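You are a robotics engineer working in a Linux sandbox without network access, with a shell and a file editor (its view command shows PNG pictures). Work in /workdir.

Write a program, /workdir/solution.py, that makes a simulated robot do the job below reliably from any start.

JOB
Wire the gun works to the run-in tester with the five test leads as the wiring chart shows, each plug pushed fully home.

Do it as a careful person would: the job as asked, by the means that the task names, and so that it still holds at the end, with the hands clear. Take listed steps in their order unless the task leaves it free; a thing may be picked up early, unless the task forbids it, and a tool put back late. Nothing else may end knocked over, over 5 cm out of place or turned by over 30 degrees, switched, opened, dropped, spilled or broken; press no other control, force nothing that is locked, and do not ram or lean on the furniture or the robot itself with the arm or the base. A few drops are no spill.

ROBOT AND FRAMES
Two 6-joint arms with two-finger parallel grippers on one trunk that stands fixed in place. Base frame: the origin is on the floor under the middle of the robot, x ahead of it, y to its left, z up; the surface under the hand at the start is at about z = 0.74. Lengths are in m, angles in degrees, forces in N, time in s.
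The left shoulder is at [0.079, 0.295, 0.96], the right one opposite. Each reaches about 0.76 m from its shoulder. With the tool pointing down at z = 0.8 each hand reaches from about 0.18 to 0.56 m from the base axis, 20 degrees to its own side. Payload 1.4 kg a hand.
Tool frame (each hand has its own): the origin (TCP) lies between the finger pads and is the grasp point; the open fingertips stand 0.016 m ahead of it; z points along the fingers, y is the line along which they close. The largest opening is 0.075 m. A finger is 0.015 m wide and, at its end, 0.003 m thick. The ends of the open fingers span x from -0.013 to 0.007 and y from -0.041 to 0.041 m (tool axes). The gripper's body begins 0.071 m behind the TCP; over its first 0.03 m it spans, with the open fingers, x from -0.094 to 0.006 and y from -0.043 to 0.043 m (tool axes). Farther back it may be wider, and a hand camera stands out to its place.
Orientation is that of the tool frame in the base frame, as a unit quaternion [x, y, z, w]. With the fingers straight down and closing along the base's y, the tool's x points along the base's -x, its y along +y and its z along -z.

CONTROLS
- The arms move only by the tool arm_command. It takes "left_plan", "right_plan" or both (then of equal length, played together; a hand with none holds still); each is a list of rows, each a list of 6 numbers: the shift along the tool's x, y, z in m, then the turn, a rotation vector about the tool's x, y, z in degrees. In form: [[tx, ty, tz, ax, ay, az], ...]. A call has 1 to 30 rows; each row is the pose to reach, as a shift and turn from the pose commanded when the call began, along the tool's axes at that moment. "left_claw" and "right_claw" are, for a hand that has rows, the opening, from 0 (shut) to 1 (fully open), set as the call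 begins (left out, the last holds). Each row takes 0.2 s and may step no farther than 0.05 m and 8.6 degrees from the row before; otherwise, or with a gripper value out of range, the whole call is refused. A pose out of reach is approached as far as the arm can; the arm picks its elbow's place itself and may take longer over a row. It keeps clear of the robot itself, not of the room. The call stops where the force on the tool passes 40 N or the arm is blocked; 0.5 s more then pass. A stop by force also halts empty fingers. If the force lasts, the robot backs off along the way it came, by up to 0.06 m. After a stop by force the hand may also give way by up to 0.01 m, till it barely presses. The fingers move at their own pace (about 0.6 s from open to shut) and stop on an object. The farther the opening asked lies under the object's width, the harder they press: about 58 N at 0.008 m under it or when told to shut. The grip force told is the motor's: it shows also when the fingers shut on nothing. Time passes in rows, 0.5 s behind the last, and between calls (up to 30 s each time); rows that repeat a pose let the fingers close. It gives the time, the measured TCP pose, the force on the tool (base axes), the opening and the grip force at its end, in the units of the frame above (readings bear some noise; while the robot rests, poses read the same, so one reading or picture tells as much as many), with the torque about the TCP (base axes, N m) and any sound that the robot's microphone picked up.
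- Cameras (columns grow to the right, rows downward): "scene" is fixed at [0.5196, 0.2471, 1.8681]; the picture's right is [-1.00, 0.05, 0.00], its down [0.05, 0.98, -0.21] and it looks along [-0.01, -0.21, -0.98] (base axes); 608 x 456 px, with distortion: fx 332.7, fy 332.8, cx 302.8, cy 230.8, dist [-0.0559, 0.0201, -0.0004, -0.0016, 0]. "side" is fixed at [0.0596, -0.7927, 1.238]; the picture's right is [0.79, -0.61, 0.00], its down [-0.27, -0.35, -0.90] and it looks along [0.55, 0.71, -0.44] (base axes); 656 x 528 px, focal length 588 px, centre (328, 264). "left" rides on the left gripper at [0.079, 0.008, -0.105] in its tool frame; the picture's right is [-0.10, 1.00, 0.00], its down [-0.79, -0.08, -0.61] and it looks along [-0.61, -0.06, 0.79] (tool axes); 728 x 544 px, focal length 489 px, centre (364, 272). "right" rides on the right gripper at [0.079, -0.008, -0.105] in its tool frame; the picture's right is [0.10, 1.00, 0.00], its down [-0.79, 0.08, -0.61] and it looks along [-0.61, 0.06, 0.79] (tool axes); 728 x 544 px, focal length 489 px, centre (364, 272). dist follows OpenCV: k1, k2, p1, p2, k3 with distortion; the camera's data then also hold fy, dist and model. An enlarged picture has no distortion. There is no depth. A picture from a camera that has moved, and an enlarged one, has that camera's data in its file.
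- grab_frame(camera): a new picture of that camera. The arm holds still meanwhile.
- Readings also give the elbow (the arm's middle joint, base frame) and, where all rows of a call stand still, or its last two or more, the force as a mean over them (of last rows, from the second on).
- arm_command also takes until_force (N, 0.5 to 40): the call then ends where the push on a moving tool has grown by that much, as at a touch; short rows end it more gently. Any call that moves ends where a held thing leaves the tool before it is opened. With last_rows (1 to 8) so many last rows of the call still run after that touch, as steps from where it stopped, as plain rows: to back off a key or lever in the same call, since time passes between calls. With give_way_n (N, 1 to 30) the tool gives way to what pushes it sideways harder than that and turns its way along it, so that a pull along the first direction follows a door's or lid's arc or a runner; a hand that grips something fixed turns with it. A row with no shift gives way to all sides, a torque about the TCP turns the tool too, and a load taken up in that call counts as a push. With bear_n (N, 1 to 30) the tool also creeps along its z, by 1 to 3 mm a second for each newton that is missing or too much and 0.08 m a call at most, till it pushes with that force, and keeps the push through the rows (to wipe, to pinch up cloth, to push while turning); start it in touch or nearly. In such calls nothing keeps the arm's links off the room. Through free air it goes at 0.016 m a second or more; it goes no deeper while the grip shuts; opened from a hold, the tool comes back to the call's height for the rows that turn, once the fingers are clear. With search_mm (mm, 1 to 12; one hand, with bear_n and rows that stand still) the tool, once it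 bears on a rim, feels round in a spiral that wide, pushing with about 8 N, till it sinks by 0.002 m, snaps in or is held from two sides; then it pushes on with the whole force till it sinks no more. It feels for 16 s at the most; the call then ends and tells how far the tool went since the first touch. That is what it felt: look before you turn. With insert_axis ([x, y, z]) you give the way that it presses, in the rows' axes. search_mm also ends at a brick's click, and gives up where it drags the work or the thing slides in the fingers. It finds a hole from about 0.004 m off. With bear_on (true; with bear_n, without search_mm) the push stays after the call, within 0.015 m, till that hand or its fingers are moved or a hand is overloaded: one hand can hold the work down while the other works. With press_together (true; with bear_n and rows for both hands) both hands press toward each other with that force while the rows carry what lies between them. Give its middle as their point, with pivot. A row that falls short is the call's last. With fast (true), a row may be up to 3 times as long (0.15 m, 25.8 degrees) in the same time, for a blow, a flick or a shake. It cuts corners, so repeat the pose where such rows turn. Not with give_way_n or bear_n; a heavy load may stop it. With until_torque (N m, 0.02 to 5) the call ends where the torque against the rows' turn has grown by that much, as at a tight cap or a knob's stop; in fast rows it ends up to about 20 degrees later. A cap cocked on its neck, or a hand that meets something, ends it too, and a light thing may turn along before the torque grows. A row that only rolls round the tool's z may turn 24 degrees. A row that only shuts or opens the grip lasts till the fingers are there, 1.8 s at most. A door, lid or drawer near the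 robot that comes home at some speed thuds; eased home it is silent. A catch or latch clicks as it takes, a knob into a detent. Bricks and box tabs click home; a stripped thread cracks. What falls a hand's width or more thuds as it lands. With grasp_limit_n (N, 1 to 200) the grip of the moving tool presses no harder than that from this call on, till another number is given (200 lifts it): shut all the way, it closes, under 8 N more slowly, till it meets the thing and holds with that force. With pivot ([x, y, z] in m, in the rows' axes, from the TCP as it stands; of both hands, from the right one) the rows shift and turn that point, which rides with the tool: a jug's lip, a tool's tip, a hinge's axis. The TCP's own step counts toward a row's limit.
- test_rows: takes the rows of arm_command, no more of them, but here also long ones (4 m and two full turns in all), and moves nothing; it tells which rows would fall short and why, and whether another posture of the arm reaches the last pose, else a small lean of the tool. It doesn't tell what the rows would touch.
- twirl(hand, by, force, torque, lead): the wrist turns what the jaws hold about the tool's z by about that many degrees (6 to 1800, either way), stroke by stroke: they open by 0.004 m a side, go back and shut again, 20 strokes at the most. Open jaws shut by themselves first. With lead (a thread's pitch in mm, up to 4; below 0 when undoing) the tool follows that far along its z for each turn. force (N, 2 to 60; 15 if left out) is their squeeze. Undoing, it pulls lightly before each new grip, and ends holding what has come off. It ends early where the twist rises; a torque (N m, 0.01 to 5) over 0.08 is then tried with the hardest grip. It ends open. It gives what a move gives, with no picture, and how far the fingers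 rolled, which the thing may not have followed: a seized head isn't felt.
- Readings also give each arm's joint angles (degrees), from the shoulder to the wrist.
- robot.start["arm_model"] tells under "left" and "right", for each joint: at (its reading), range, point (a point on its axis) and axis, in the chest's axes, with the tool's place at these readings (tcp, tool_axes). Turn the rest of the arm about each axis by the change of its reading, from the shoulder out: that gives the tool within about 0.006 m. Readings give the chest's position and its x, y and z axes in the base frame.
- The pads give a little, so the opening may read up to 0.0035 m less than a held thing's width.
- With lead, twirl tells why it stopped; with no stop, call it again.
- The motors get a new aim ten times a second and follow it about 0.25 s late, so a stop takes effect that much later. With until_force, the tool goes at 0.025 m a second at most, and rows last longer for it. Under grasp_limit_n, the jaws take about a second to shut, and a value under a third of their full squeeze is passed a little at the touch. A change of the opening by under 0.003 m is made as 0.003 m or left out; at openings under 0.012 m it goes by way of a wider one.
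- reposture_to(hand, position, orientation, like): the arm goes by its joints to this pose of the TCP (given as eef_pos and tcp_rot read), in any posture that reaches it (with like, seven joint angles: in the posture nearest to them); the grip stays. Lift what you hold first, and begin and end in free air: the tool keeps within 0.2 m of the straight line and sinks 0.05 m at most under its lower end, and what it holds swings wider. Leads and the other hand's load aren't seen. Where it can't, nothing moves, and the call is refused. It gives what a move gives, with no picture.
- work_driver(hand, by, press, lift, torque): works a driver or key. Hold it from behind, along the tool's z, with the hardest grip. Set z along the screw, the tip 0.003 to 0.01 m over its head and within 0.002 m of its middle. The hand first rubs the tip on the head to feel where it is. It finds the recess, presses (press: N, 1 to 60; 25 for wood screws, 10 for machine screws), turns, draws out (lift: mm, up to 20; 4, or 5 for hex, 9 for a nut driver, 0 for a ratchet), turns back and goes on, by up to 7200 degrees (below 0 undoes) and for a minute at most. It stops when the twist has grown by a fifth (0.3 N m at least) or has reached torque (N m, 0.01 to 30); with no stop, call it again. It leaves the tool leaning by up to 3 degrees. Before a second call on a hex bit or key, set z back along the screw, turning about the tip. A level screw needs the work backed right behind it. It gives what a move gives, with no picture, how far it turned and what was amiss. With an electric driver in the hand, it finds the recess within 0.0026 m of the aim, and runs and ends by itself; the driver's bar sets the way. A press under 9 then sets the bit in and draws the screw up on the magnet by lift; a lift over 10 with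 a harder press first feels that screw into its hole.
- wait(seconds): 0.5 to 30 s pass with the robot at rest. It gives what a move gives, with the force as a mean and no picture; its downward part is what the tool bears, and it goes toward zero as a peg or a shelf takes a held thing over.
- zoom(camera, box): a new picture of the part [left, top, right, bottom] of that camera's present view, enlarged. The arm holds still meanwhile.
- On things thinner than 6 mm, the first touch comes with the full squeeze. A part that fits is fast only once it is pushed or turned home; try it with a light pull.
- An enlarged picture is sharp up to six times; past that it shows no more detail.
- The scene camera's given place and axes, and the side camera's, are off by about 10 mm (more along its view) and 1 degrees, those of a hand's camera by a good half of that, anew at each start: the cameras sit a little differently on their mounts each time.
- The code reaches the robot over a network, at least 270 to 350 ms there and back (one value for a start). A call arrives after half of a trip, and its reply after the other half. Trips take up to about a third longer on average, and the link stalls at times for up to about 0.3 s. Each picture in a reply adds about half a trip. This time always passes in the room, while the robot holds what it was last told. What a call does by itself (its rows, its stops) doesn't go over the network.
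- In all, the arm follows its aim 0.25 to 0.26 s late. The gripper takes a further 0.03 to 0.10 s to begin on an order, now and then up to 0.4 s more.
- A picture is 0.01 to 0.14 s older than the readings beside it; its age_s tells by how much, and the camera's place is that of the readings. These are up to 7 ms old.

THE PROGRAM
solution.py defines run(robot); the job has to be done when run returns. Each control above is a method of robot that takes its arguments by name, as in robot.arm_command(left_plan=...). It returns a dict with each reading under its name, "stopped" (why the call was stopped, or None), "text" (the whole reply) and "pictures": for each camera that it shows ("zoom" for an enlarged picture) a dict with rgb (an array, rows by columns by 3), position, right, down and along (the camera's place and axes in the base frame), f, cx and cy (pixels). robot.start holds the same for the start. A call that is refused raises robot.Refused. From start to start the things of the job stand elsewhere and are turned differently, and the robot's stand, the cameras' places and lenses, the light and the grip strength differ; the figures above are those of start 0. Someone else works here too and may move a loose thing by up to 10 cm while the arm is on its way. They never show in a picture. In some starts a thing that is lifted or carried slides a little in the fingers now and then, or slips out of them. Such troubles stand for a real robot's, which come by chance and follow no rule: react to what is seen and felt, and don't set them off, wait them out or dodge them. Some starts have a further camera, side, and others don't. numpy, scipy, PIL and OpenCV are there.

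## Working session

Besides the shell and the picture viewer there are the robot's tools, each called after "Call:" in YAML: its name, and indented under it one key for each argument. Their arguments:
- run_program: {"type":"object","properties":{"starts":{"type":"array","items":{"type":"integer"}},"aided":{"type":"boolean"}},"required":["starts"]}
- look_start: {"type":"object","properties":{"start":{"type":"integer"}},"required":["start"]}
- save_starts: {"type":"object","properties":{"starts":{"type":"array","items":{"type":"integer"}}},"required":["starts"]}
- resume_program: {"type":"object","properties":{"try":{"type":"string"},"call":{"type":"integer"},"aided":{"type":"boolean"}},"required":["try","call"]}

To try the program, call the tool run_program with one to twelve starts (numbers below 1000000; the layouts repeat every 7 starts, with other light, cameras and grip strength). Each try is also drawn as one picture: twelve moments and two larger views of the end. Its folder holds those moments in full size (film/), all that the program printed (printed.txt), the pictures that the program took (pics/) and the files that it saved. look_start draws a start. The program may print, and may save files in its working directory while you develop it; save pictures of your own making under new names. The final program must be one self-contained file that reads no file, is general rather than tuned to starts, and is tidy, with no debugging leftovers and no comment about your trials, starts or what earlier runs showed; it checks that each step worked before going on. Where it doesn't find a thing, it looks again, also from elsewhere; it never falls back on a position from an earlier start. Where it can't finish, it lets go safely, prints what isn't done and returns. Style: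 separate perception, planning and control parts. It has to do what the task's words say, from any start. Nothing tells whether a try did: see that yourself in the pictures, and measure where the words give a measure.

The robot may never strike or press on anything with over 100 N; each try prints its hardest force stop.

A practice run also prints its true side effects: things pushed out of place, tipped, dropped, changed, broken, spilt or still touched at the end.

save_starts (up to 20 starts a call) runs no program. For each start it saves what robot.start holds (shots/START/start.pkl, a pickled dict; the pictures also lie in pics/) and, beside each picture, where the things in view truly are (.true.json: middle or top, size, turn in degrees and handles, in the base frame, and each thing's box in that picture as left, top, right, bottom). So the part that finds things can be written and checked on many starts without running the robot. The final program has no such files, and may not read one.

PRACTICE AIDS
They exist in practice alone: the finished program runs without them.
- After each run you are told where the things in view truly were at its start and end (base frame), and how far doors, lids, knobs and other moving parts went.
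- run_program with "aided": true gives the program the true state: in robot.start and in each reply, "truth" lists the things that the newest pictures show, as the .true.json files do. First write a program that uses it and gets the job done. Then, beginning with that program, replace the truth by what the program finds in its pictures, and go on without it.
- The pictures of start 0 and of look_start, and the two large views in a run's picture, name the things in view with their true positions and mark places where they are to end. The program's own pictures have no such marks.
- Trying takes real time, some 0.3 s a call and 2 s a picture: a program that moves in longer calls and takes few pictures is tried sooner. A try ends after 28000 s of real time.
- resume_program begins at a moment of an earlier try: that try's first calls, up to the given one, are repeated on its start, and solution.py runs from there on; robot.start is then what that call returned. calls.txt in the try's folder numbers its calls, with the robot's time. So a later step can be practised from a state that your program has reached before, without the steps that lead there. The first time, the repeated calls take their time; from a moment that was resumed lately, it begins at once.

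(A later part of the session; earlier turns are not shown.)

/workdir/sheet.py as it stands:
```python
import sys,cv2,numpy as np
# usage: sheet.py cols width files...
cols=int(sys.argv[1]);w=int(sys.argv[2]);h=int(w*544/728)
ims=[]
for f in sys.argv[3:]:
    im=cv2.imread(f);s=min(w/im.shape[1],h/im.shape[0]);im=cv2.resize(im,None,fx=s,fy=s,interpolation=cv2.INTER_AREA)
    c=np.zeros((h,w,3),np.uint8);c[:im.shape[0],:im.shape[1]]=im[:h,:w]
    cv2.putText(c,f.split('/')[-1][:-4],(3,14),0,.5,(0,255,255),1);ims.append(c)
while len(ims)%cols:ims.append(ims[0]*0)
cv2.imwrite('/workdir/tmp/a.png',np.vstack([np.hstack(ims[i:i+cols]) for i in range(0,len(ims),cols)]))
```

```bash
cd /workdir && cat > lg.sh <<'E'
#!/bin/bash
# lg.sh run [from to]: compact log
grep -v 'picture\|STATE' runs/$1/log.txt | sed -E 's/ +/ /g;s/\[ /[/g;s/ \]/]/g;s/ g=[0-9.]+//;s/ t=[0-9.]+//;s/, .insert_axis[^}]*//' | cut -c1-${W:-170}
E
chmod +x lg.sh; ./lg.sh 018_start0 | awk '/STEP/{p=1} p' | head -75; python3 sheet.py 2 800 runs/018_start0/map*.png
```

```text
STEP drag blue left [0.3521 0.3179] -166 True 5 -> [0.41 0.14] [-136, -107, -94, -99] t 124.7
 c78 r n=11 [0.2675 -0.4582 0.9507] [0.2 -0.3 0.1] e=[-2.6 1.3 0.7 0.1 0.3 0.1] F=[2.8 -0.6 0.1] gap=0.0748 
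 c79 l n=10 [0.3661 0.3225 0.8151] [13.8 5.3 -0.2] e=[0.4 0.4 1.9 -0.2 -0.3 -0.] F=[0. 0.3 0.7] gap=0.05 
 c81 l n=3 [0.3659 0.3215 0.7844] [13.4 5.2 -0.] e=[0.1 0.5 1.3 -0.1 -0.2 0.3] F=[-0.8 0.5 1.3] gap=0.0281 
 > zoom 0.89 [-1.2 0.5 -2.7 -0.1 1.9 0.2]
 c83 l n=4 [0.3684 0.3185 0.7581] [12.8 4.8 -0.1] e=[0.1 -0.7 0.7 -0.2 0. -0.] F=[-1.8 1.4 0.9] gap=0.0281 
 c84 l n=3 [0.3683 0.3192 0.7562] [12.8 5. 0.] e=[1. -0.9 1.4 -0.2 -0. -0.2] F=[-0.2 0.1 0.5] gap=0.0281 
 c85 l n=3 [0.3666 0.3195 0.7549] [13.1 4.9 0.] e=[-0. -0.9 0.7 -0.2 0.1 -0.1] F=[3.1 -0.7 -0.2] gap=0.0281 
 c86 l n=2 [0.3664 0.3194 0.7548] [13. 4.9 0.] e=[-0.2 -1. 0.6 -0.2 0.1 -0.2] F=[0.3 -0.8 1.2] gap=0.0129 
 > grasp [-1.1 -0.3 0.6 -0.1 1.9 0.1]
 c88 l n=21 [0.413 0.1546 0.7829] [81.6 2.9 -0.6] e=[0.9 0.2 0.9 -0.3 -0.6 0.] F=[-2.2 1.4 0.7] gap=0.0129 
 c89 l n=3 [0.4118 0.1557 0.7739] [81.7 3. 0.2] e=[-1.4 0.4 1.7 -0.1 0.2 -0.] F=[-2.8 0.4 -1.3] gap=0.0129 
 c90 l n=3 [0.4132 0.1542 0.757] [81.6 2.9 0.1] e=[-1.8 0.3 1.4 -0.3 0.3 -0.1] F=[-1.2 0.4 1.] gap=0.0129 
 c91 l n=2 [0.4147 0.1529 0.7565] [81.6 3. -0.4] e=[-0.3 -1.1 1. -0.3 -0.2 -0.1] F=[-0.3 0.8 1.3] gap=0.0281 
 c92 l n=4 [0.4126 0.1534 0.8077] [81.5 3.1 0.1] e=[-2.3 -0.5 -3.8 0.1 0.5 -0.2] F=[5.7 -0.3 -2.2] gap=0.0281 
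 c93 l n=19 [0.3739 0.1849 0.8954] [-21.9 -0.2 0.2] e=[1.3 0.1 -2.5 0.2 0. 0.3] F=[6. -2.1 0.1] gap=0.0745 
 c95 l n=9 [0.2601 0.4179 0.9381] [-0.1 -10. -0.3] e=[0.2 -1.9 -2. -0.3 -0.1 -0.] F=[-0.6 -0.3 -0.7] gap=0.0745 
 c97 l n=5 [0.3707 0.4791 0.9687] [-0.3 0.2 0.4] e=[0.8 -0.4 -1.2 0.4 -0.3 -0.2] F=[-1.5 -0.3 -1.] gap=0.0 
 c99 l n=5 [0.4486 0.4017 0.961] [0.2 7.8 0.1] e=[-0.9 0.8 1.1 0.1 0.2 0.1] F=[1.8 1. 0.6] gap=0.075 
 c101 l n=8 [0.3803 0.1613 0.9708] [0.2 0.6 -0.3] e=[0.3 0.3 1. -0.3 -0.6 0.1] F=[-0.8 1.5 -0.2] gap=0.0 
 c103 l n=5 [0.2789 0.1022 0.9401] [-0. -10.5 0.5] e=[-1.4 1.6 -0. 0.4 0.5 -0.1] F=[2.2 -0.6 0.1] gap=0.075 
STEP drag blue left [0.4049 0.149] -114 False 5 -> [0.39 0.02] [-132, -117, -99, -89] t 174.5
 c106 l n=22 [0.4119 0.1641 0.8157] [-113.9 4.9 0.] e=[0.5 -0.1 2.4 -0. -0.1 0.] F=[0. -0.1 0.5] gap=0.05 
 c108 l n=3 [0.4162 0.1613 0.7849] [-113.8 4.8 0.1] e=[-0. -0.7 1.7 0.1 -0.2 0.3] F=[-0.6 1.2 0.3] gap=0.0281 
 > zoom 0.92 [1.6 0.6 -1.7 -0.4 -3.8 0.1]
 c110 l n=4 [0.4183 0.1596 0.7616] [-114.2 4.9 -0.1] e=[1.3 -0.6 3.7 0.2 -0.1 0.] F=[0.9 -0.6 1.2] gap=0.0281 
 c111 l n=3 [0.4156 0.1609 0.7546] [-114.1 5.1 -0.] e=[0.7 0.6 1.9 0.1 -0. -0.1] F=[-5.1 2.4 1.2] gap=0.0281 
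 c112 l n=3 [0.4152 0.16 0.7548] [-114.3 5.1 0.1] e=[-0.4 -0.2 0.6 0. -0.1 -0.4] F=[-1.7 0.5 0.2] gap=0.0281 
 c113 l n=3 [0.4165 0.1597 0.7563] [-113.9 5. 0.] e=[0.1 -0.5 0.7 0. -0.1 -0.3] F=[-0.6 0.5 0.5] gap=0.0281 
 c114 l n=2 [0.4168 0.1596 0.7562] [-113.6 4.9 0.2] e=[0.3 -0.9 0.6 -0. -0.3 0.] F=[-1.2 0.5 0.6] gap=0.0131 
 > grasp [-0.2 -0.8 0.3 -0.6 -3.9 -0.4]
 c115 l n=19 [0.3894 0.0364 0.7839] [-88.8 1.4 0.1] e=[-0.7 -0.7 -0.2 -0.3 -0.1 -0.2] F=[-1.5 3. -0.3] gap=0.0131 
 c116 l n=3 [0.3906 0.0362 0.7759] [-88.7 1.4 -0.] e=[1.2 -0.8 1.8 -0.3 0. 0.] F=[5. -5.7 -1.] gap=0.0131 
 c117 l n=3 [0.3896 0.0366 0.7604] [-88.8 1. 0.] e=[0.8 -0.3 2.9 -0.2 0. -0.1] F=[0.5 -0.6 0.5] gap=0.0129 
 c118 l n=2 [0.3894 0.0367 0.7595] [-88.8 1.1 0.1] e=[0.6 -0.2 2. -0.3 -0.1 -0.1] F=[0.3 0. 0.1] gap=0.0281 
 c119 l n=4 [0.3886 0.038 0.8102] [-88.8 0.9 -0.2] e=[-1. 0.4 -4.3 0.1 0.4 -0.2] F=[-0.1 0.6 -0.5] gap=0.0281 
 c120 l n=12 [0.3579 0.0712 0.8949] [-39.4 -0.2 -0.3] e=[-0.6 -2.2 -3. -0.2 0.3 -0.5] F=[1.8 -2.2 0.4] gap=0.075 
STEP plug_in blue left [0.3862 0.029] -106 gun works t 206.3
 c122 l n=18 [0.3928 0.0533 0.8165] [-105.7 32.9 0.2] e=[-0.5 -1.4 3. -0. -0.2 0.2] F=[-0.7 0.3 1.5] gap=0.05 
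 c124 l n=3 [0.3956 0.0552 0.7858] [-106. 32.8 -0.] e=[0.8 -1.1 2.4 0.2 -0. 0.] F=[-0.5 0.6 0.5] gap=0.0281 
 > zoom 0.92 [2.1 0.1 -1.8 -0.1 -2.1 0.1]
 c126 l n=4 [0.3947 0.0549 0.7593] [-106. 32.8 0.] e=[0.3 -0.4 1.6 0.3 -0.1 -0.1] F=[-0.8 -0.8 0.3] gap=0.0281 
 c127 l n=3 [0.3941 0.0543 0.7565] [-106. 32.9 0.4] e=[-0.3 -0.5 1.4 0.3 -0.5 -0.2] F=[0.3 0.4 1.] gap=0.0281 
 > zoom 0.93 [0.9 -0.3 -0.5 -0.1 0.6 -0.2]
 c129 l n=2 [0.3936 0.054 0.7563] [-106.1 33.4 0.2] e=[-0.6 -0.6 1.2 -0.1 -0.2 -0.3] F=[0.2 -0.8 2.5] gap=0.0131 
 > grasp [0. 0.6 -0.2 -0.4 -1.2 0.]
 > zoom 0.42 [-0.4 -0.1 -0.3 0. 0.2 0.]
 c132 l n=24 [0.385 -0.0636 0.7994] [0.2 31.9 -0.3] e=[0.1 -1.3 2.8 -0.3 0.1 -0.3] F=[0.7 -0.8 0.] gap=0.0131 
 c133 l n=3 [0.4061 -0.0648 0.7916] [0.2 32. -0.2] e=[-1.5 -1.5 0.9 -0.3 -0. -0.1] F=[-1.9 1.8 0.] gap=0.0131 
 c134 l n=3 [0.4157 -0.0633 0.7901] [0.3 31.9 -0.] e=[-1.9 -1.7 1.3 -0.3 -0.1 -0.1] F=[1.1 -1.8 -0.3] gap=0.0129 
 > panel 169 [-0.6 0.2 0.4 -0. 0.3 0.1]
 > zoom 0.38 [-0.1 0.3 0.5 0. -0.4 -0.1]
 > tip [-14. -0.2 5.6 0. -0.4 -0.2]
 c137 l n=3 [0.4243 -0.0627 0.7864] [0.5 31.7 0.1] e=[-1.2 -1.1 0.7 -0. -0.3 -0.1] F=[-5.9 6.8 1.1] gap=0.0129 
 c138 l n=3 [0.424 -0.0629 0.7863] [0.4 31.5 0.3] e=[-1.1 -0.9 0. 0.3 -0.2 -0.1] F=[-0.9 1.6 -0.2] gap=0.0129 
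 c139 l n=3 [0.4234 -0.0628 0.7857] [0.4 31.2 0.] e=[-1.6 -0.7 -1.2 0.3 0.1 -0.1] F=[-0.5 -1. -0.2] gap=0.0129 
 > panel 168 [-0.4 0. 0.5 -0.1 0.2 0.1]
 > zoom 0.4 [-0.1 -0. -0. 0. 0.3 0.1]
 > tip [-6.8 0.6 0.5 0.1 0.6 0.]
 c142 l n=3 [0.4233 -0.0627 0.7857] [0.3 31.2 0.1] e=[-1.6 -0.3 -2.6 0.3 0.1 -0.3] F=[0.4 0.2 0.] gap=0.0129 
 > tip [-6.9 0.6 0.5 0.1 0.6 -0.1]
 c143 l n=3 [0.4232 -0.0626 0.7857] [0.4 31.2 0.2] e=[-1.7 0.1 -4. 0.4 0.1 -0.2] F=[0.5 -1.1 -1.] gap=0.0129 
 > tip [-7. 0.8 0.5 0.2 0.6 -0.]
 c144 l n=3 [0.4229 -0.062 0.7866] [0.4 30.9 0.3] e=[-2.3 0.8 -4.7 0.5 0.3 -0.2] F=[0.4 0.2 -0.5] gap=0.0129 
 > tip [-7.4 1.4 1.2 0.3 0.8 0.]
 c145 l n=3 [0.4225 -0.062 0.7869] [0.5 30.8 0.4] e=[-2.6 1.7 -5.5 0.6 0.5 -0.2] F=[-0.7 0.4 -0.7] gap=0.0129 
 > tip [-7.8 1.5 1.4 0.5 1. 0.1]
 c146 l n=3 [0.4225 -0.063 0.7885] [0.5 30.8 0.4] e=[-2.6 1.6 -4.9 0.6 0.5 -0.2] F=[-0.4 0.2 -0.3] gap=0.0129 
 > tip [-7.8 0.4 3. 0.5 1. 0.1]
 c147 l n=3 [0.4249 -0.0644 0.7918] [0.5 31.2 0.] e=[-2.2 0.5 -0.8 0.3 0.1 -0.1] F=[-1.5 1.6 0.2] gap=0.0129 
 > tip [-5.3 -1. 6.5 0.1 0.6 0.1]
 c148 l n=3 [0.4252 -0.0646 0.7913] [0.4 31.2 -0.1] e=[-1.8 0. 2.1 0.2 0.1 -0.2] F=[0.2 1.5 -0.4] gap=0.0129 
 > tip [-5. -1.3 6.1 -0. 0.6 0.]
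 c149 l n=3 [0.4255 -0.0648 0.7888] [0.4 31.2 -0.1] e=[-1.4 -1. 2.6 0.2 0.1 -0.2] F=[-0.1 -0.6 0.7] gap=0.0129 
 > tip [-4.7 -1.5 3.6 -0. 0.6 0.]
```

View /workdir/tmp/a.png

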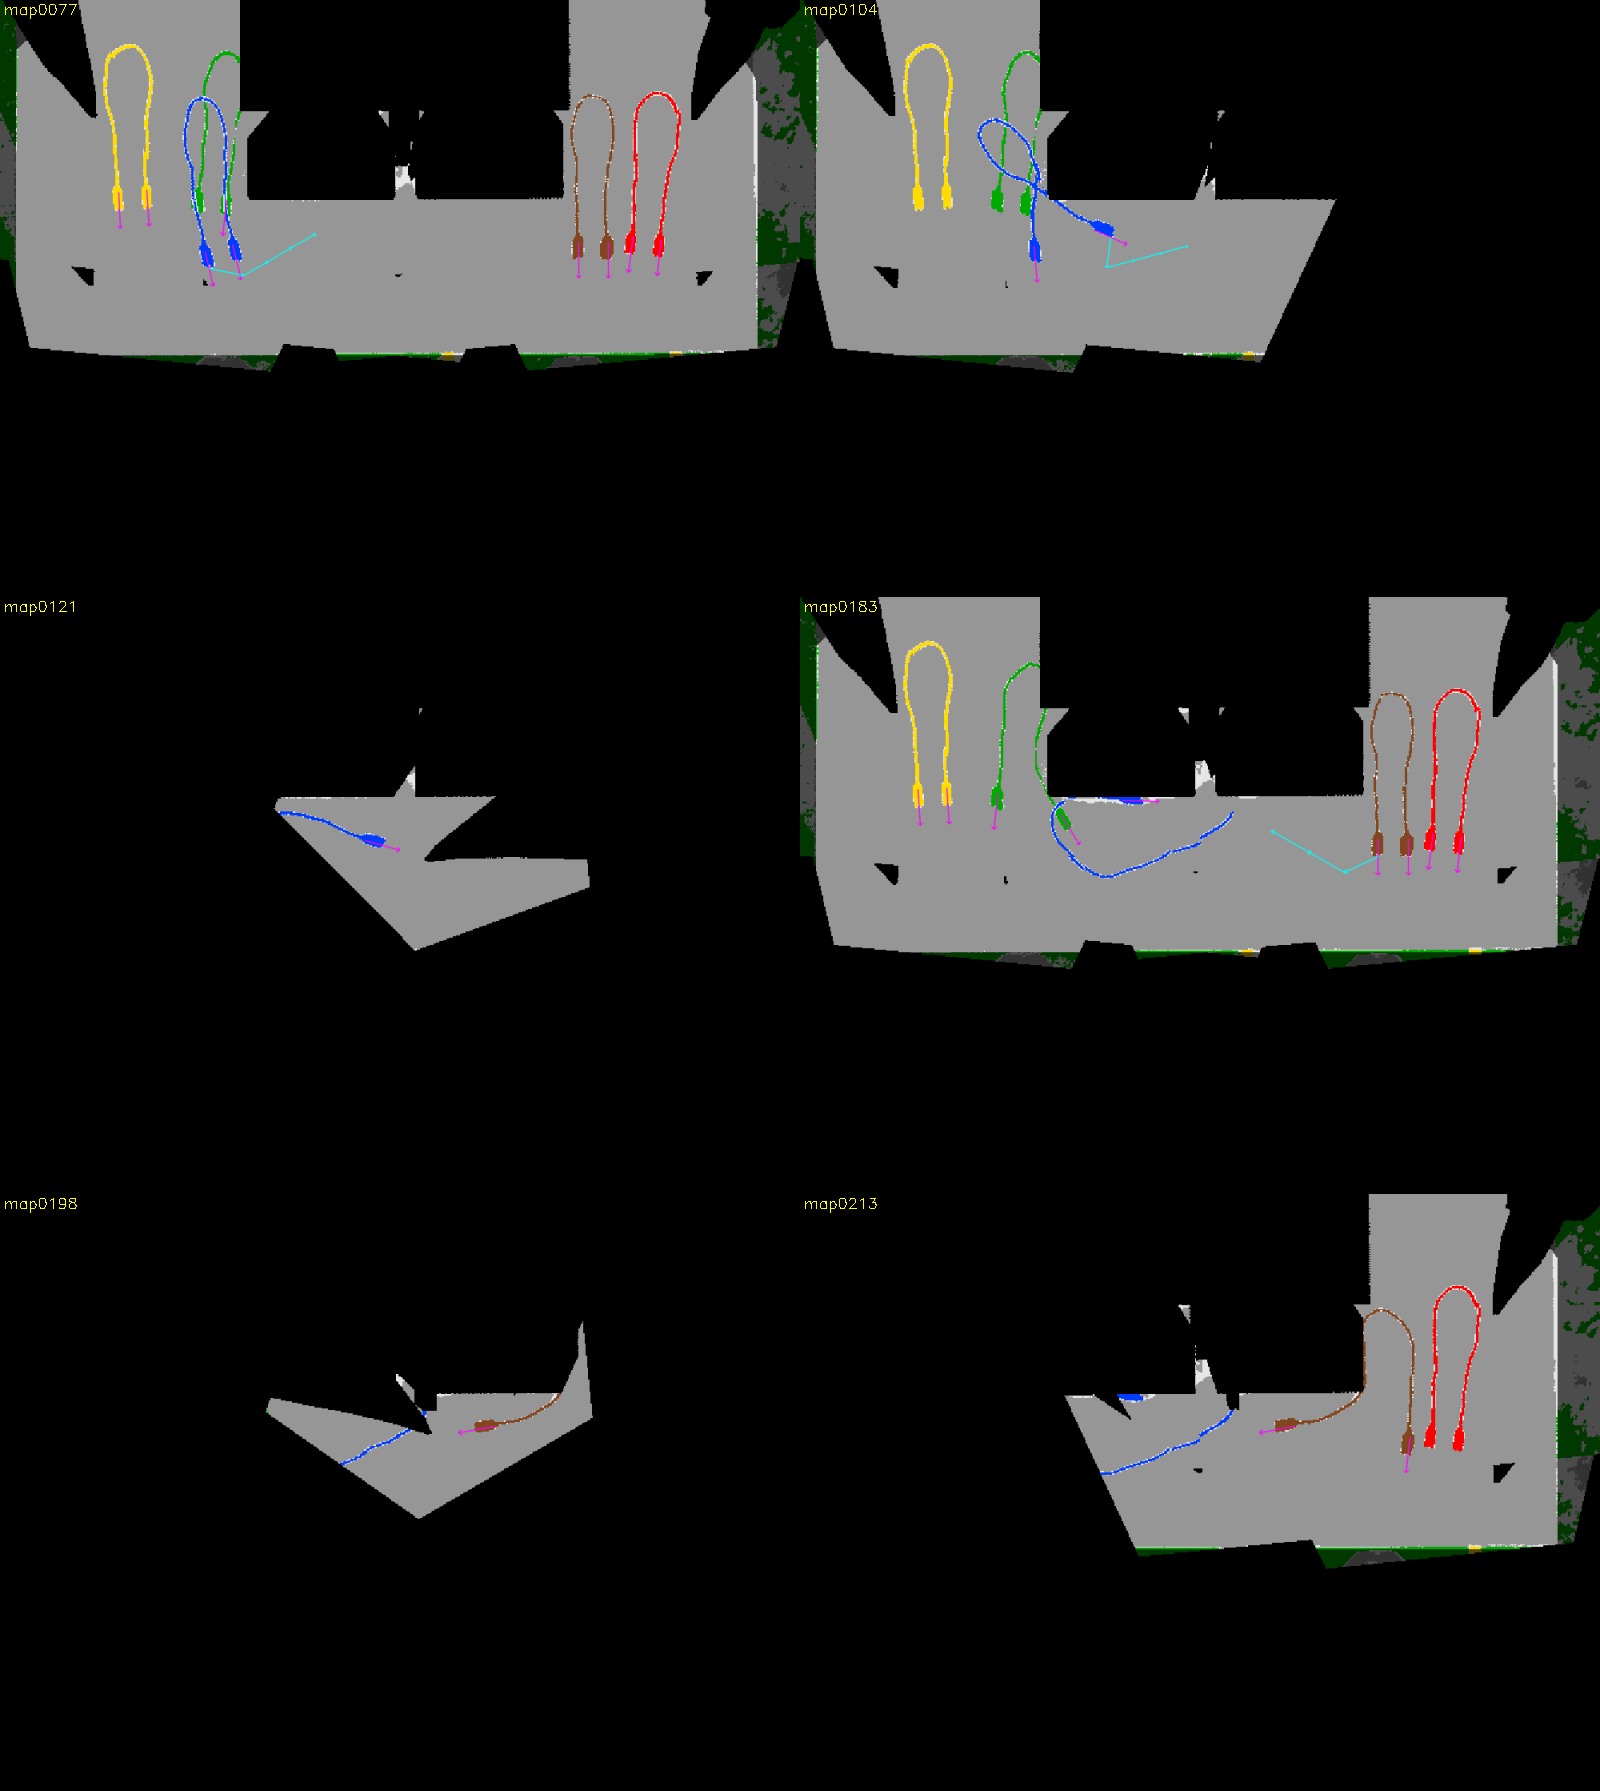

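```bash
cd /workdir && ./lg.sh 018_start0 | awk '/STEP/{p=1} p' | sed -n '76,100p;/STEP drag brown/,$p' | grep -v 'n=[0-9][0-9] \|gap=0.07' | head -60; grep -n 'picture' runs/018_start0/log.txt | sed -n '22,34p' | tr '\n' ' '
```

```text
 c150 l n=3 [0.4255 -0.0639 0.7874] [0.5 31.3 -0.1] e=[-1.4 -1.1 2.6 0.1 -0. -0.1] F=[0.7 -0.4 0.6] gap=0.0129 
 > tip [-4.7 -0.5 2.3 -0. 0.5 0.1]
 c151 l n=3 [0.4271 -0.0627 0.7861] [0.6 31.2 -0.1] e=[-1.9 -0.2 2.4 0.1 0.1 0.] F=[-2.1 0.3 0.6] gap=0.0129 
 > tip [-3.1 0.8 0.9 -0.1 0.6 0.2]
 c152 l n=3 [0.429 -0.062 0.7843] [0.7 31.1 -0.] e=[-1.9 1.1 1.1 0.2 0.1 0.1] F=[-1.2 1.7 0.4] gap=0.0129 
 > tip [-1.2 1.6 -0.9 0. 0.6 0.3]
 c153 l n=3 [0.4305 -0.0633 0.7847] [0.6 31.1 -0.1] e=[-2.4 0.8 1.3 0.1 0.1 0.] F=[-2.3 2.5 -0.2] gap=0.0129 
 > tip [0.3 0.2 -0.5 -0.1 0.7 0.2]
 c154 l n=5 [0.4366 -0.0612 0.7841] [1.2 31.8 -0.3] e=[-36.9 2.7 -23.2 2.8 7.4 -3.3] F=[-8.3 3. -0.2] gap=0.0129 
 > panel 142 [-1.2 2.7 -1.6 0.3 0.4 0.1]
 > entered [7.5 0.1 0.9 -0.2 -0. 0.8]
 > pressed [12. 5.3 -2.2 1.7 2.3 0.2]
 c157 l n=6 [0.445 -0.0618 0.7865] [0.5 30.2 1.] e=[11.3 1.5 3.2 1.3 0.9 -0.3] F=[5. -7.5 1.1] gap=0.0129 
 > relaxed [14.6 1.9 0.6 1. 1.6 0.1]
 c158 l n=2 [0.4514 -0.0623 0.7868] [0.5 30.9 -0.1] e=[18.8 2.1 3.8 0.2 0.2 -0.1] F=[2.1 -2.1 0.2] gap=0.0281 
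 c159 l n=4 [0.429 -0.062 0.8218] [0.6 30.9 -0.4] e=[2.1 -0.7 -4.9 -0.3 0. -0.1] F=[1.6 -1.8 0.] gap=0.0281 
 > gap 213 0.88 0.88 [-0.4 0.4 1. 2.6 -2.1 1.3]
 c165 l n=5 [0.3718 0.4784 0.9673] [0. 0.1 0.2] e=[1.9 -1.1 -2.6 0.2 -0.2 0.1] F=[-2. -1.9 -1.1] gap=0.0 
 c169 l n=8 [0.3829 0.1631 0.9657] [-0.2 0.4 -0.3] e=[3. 2.1 -4.1 -0.3 -0.5 -0.4] F=[-1.7 1.9 -1.2] gap=0.0 
STEP drag brown right [0.3668 -0.2968] 180 True 5 -> [0.41 -0.12] [148, 104, 101] t 298.8
 c186 r n=3 [0.3811 -0.2964 0.7851] [0.7 4.9 -0.1] e=[0.1 0.6 1.9 -0.1 -0. -0.1] F=[-0.4 0.4 0.5] gap=0.0281 
 > zoom 0.83 [-1.2 -0.2 -2.7 -0.6 1.6 -0.9]
 c188 r n=4 [0.3835 -0.2989 0.7584] [-0.1 5.3 0.1] e=[0.8 -0.2 1.6 -0. -0.3 0.1] F=[0.8 0.4 0.] gap=0.0281 
 c189 r n=3 [0.3826 -0.2982 0.7564] [-0.3 5. 0.] e=[0.9 -0.3 2.5 0. -0.2 0.2] F=[-0.4 -0.5 0.2] gap=0.0281 
 c190 r n=2 [0.3824 -0.2981 0.7559] [-0.3 4.8 0.1] e=[0.6 -0.3 2. 0. -0.1 0.2] F=[-2.2 0.4 1.] gap=0.0131 
 > grasp [-0.1 -0.6 -0.4 -0.5 1.7 0.]
 c193 r n=3 [0.4137 -0.1357 0.7754] [-78.7 3.3 0.2] e=[0.6 0.3 2.2 0.1 -0.3 -0.] F=[0.5 -0.2 0.8] gap=0.0129 
 c194 r n=3 [0.4138 -0.1358 0.7591] [-78.8 3.2 -0.1] e=[0.6 0.5 2.9 0.1 -0.2 -0.1] F=[-0.2 0.6 -0.5] gap=0.0129 
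 c195 r n=2 [0.413 -0.1359 0.7578] [-78.8 3.3 -0.2] e=[-0.2 0.4 1.6 0. -0.1 -0.1] F=[-1.9 -0.4 0.3] gap=0.0281 
 c196 r n=4 [0.4121 -0.1361 0.8087] [-78.7 3.4 -0.7] e=[-0.6 0.1 -4.1 -0.2 0.4 0.1] F=[0.3 -0.7 -2.3] gap=0.0281 
STEP plug_in brown right [0.4073 -0.1281] 100 gun works t 330.4
PRINT Trying again, as the brown plug has moved out of reach.
 c201 r n=2 [0.4114 -0.1536 0.8151] [100.3 32.9 -0.3] e=[-0.1 0.5 1.5 0. -0.4 0.1] F=[1. 0.6 0.4] gap=0.0281 
 c202 r n=3 [0.4095 -0.1538 0.8413] [100.3 32.9 -0.1] e=[-1.6 -0.2 -3.8 -0.1 0.2 -0.1] F=[0.4 -0.2 -1.6] gap=0.0281 
 c206 r n=5 [0.3698 -0.4779 0.97] [0.1 0.2 -0.2] e=[-0.2 1.4 -0. -0.3 -0.3 -0.] F=[-2. 1.5 -0.4] gap=0.0 
 c210 r n=8 [0.3799 -0.1601 0.9707] [-0.1 0.3 0.1] e=[0. 0.6 0.7 0.2 -0.4 -0.] F=[-1.4 -0.8 -0.7] gap=0.0 
STEP plug_in brown right [0.4076 -0.1287] 100 gun works t 356.1
Traceback (most recent call last):
 File "/workdir/dev.py", line 94, in main
 rec.limit=limit;job=Job(arms,b);job.active=arms.get(m.get('active'));job.wire()
 ~~~~~~~~^^
 File "/workdir/core.py", line 1516, in wire
 self.advance(colour)
 ~~~~~~~~~~~~^^^^^^^^
 File "/workdir/core.py", line 1497, in advance
 return self.plug_in(colour, *plan)
 ~~~~~~~~~~~~^^^^^^^^^^^^^^^
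 File "/workdir/dev.py", line 84, in g
 if rec.n>rec.limit: raise KeyboardInterrupt
 ^^^^^^^^^^^^^^^^^^^^^^^
KeyboardInterrupt

75:  c123 picture 21 77:  c125 picture 22 81:  c128 picture 23 85:  c130 picture 24 90:  c135 picture 25 92:  c136 picture 26 98:  c140 picture 27 100:  c141 picture 28 128:  c155 picture 29 138:  c161 picture 30 139:  c162 picture 31 142:  c164 picture 32 144:  c166 picture 33 
```

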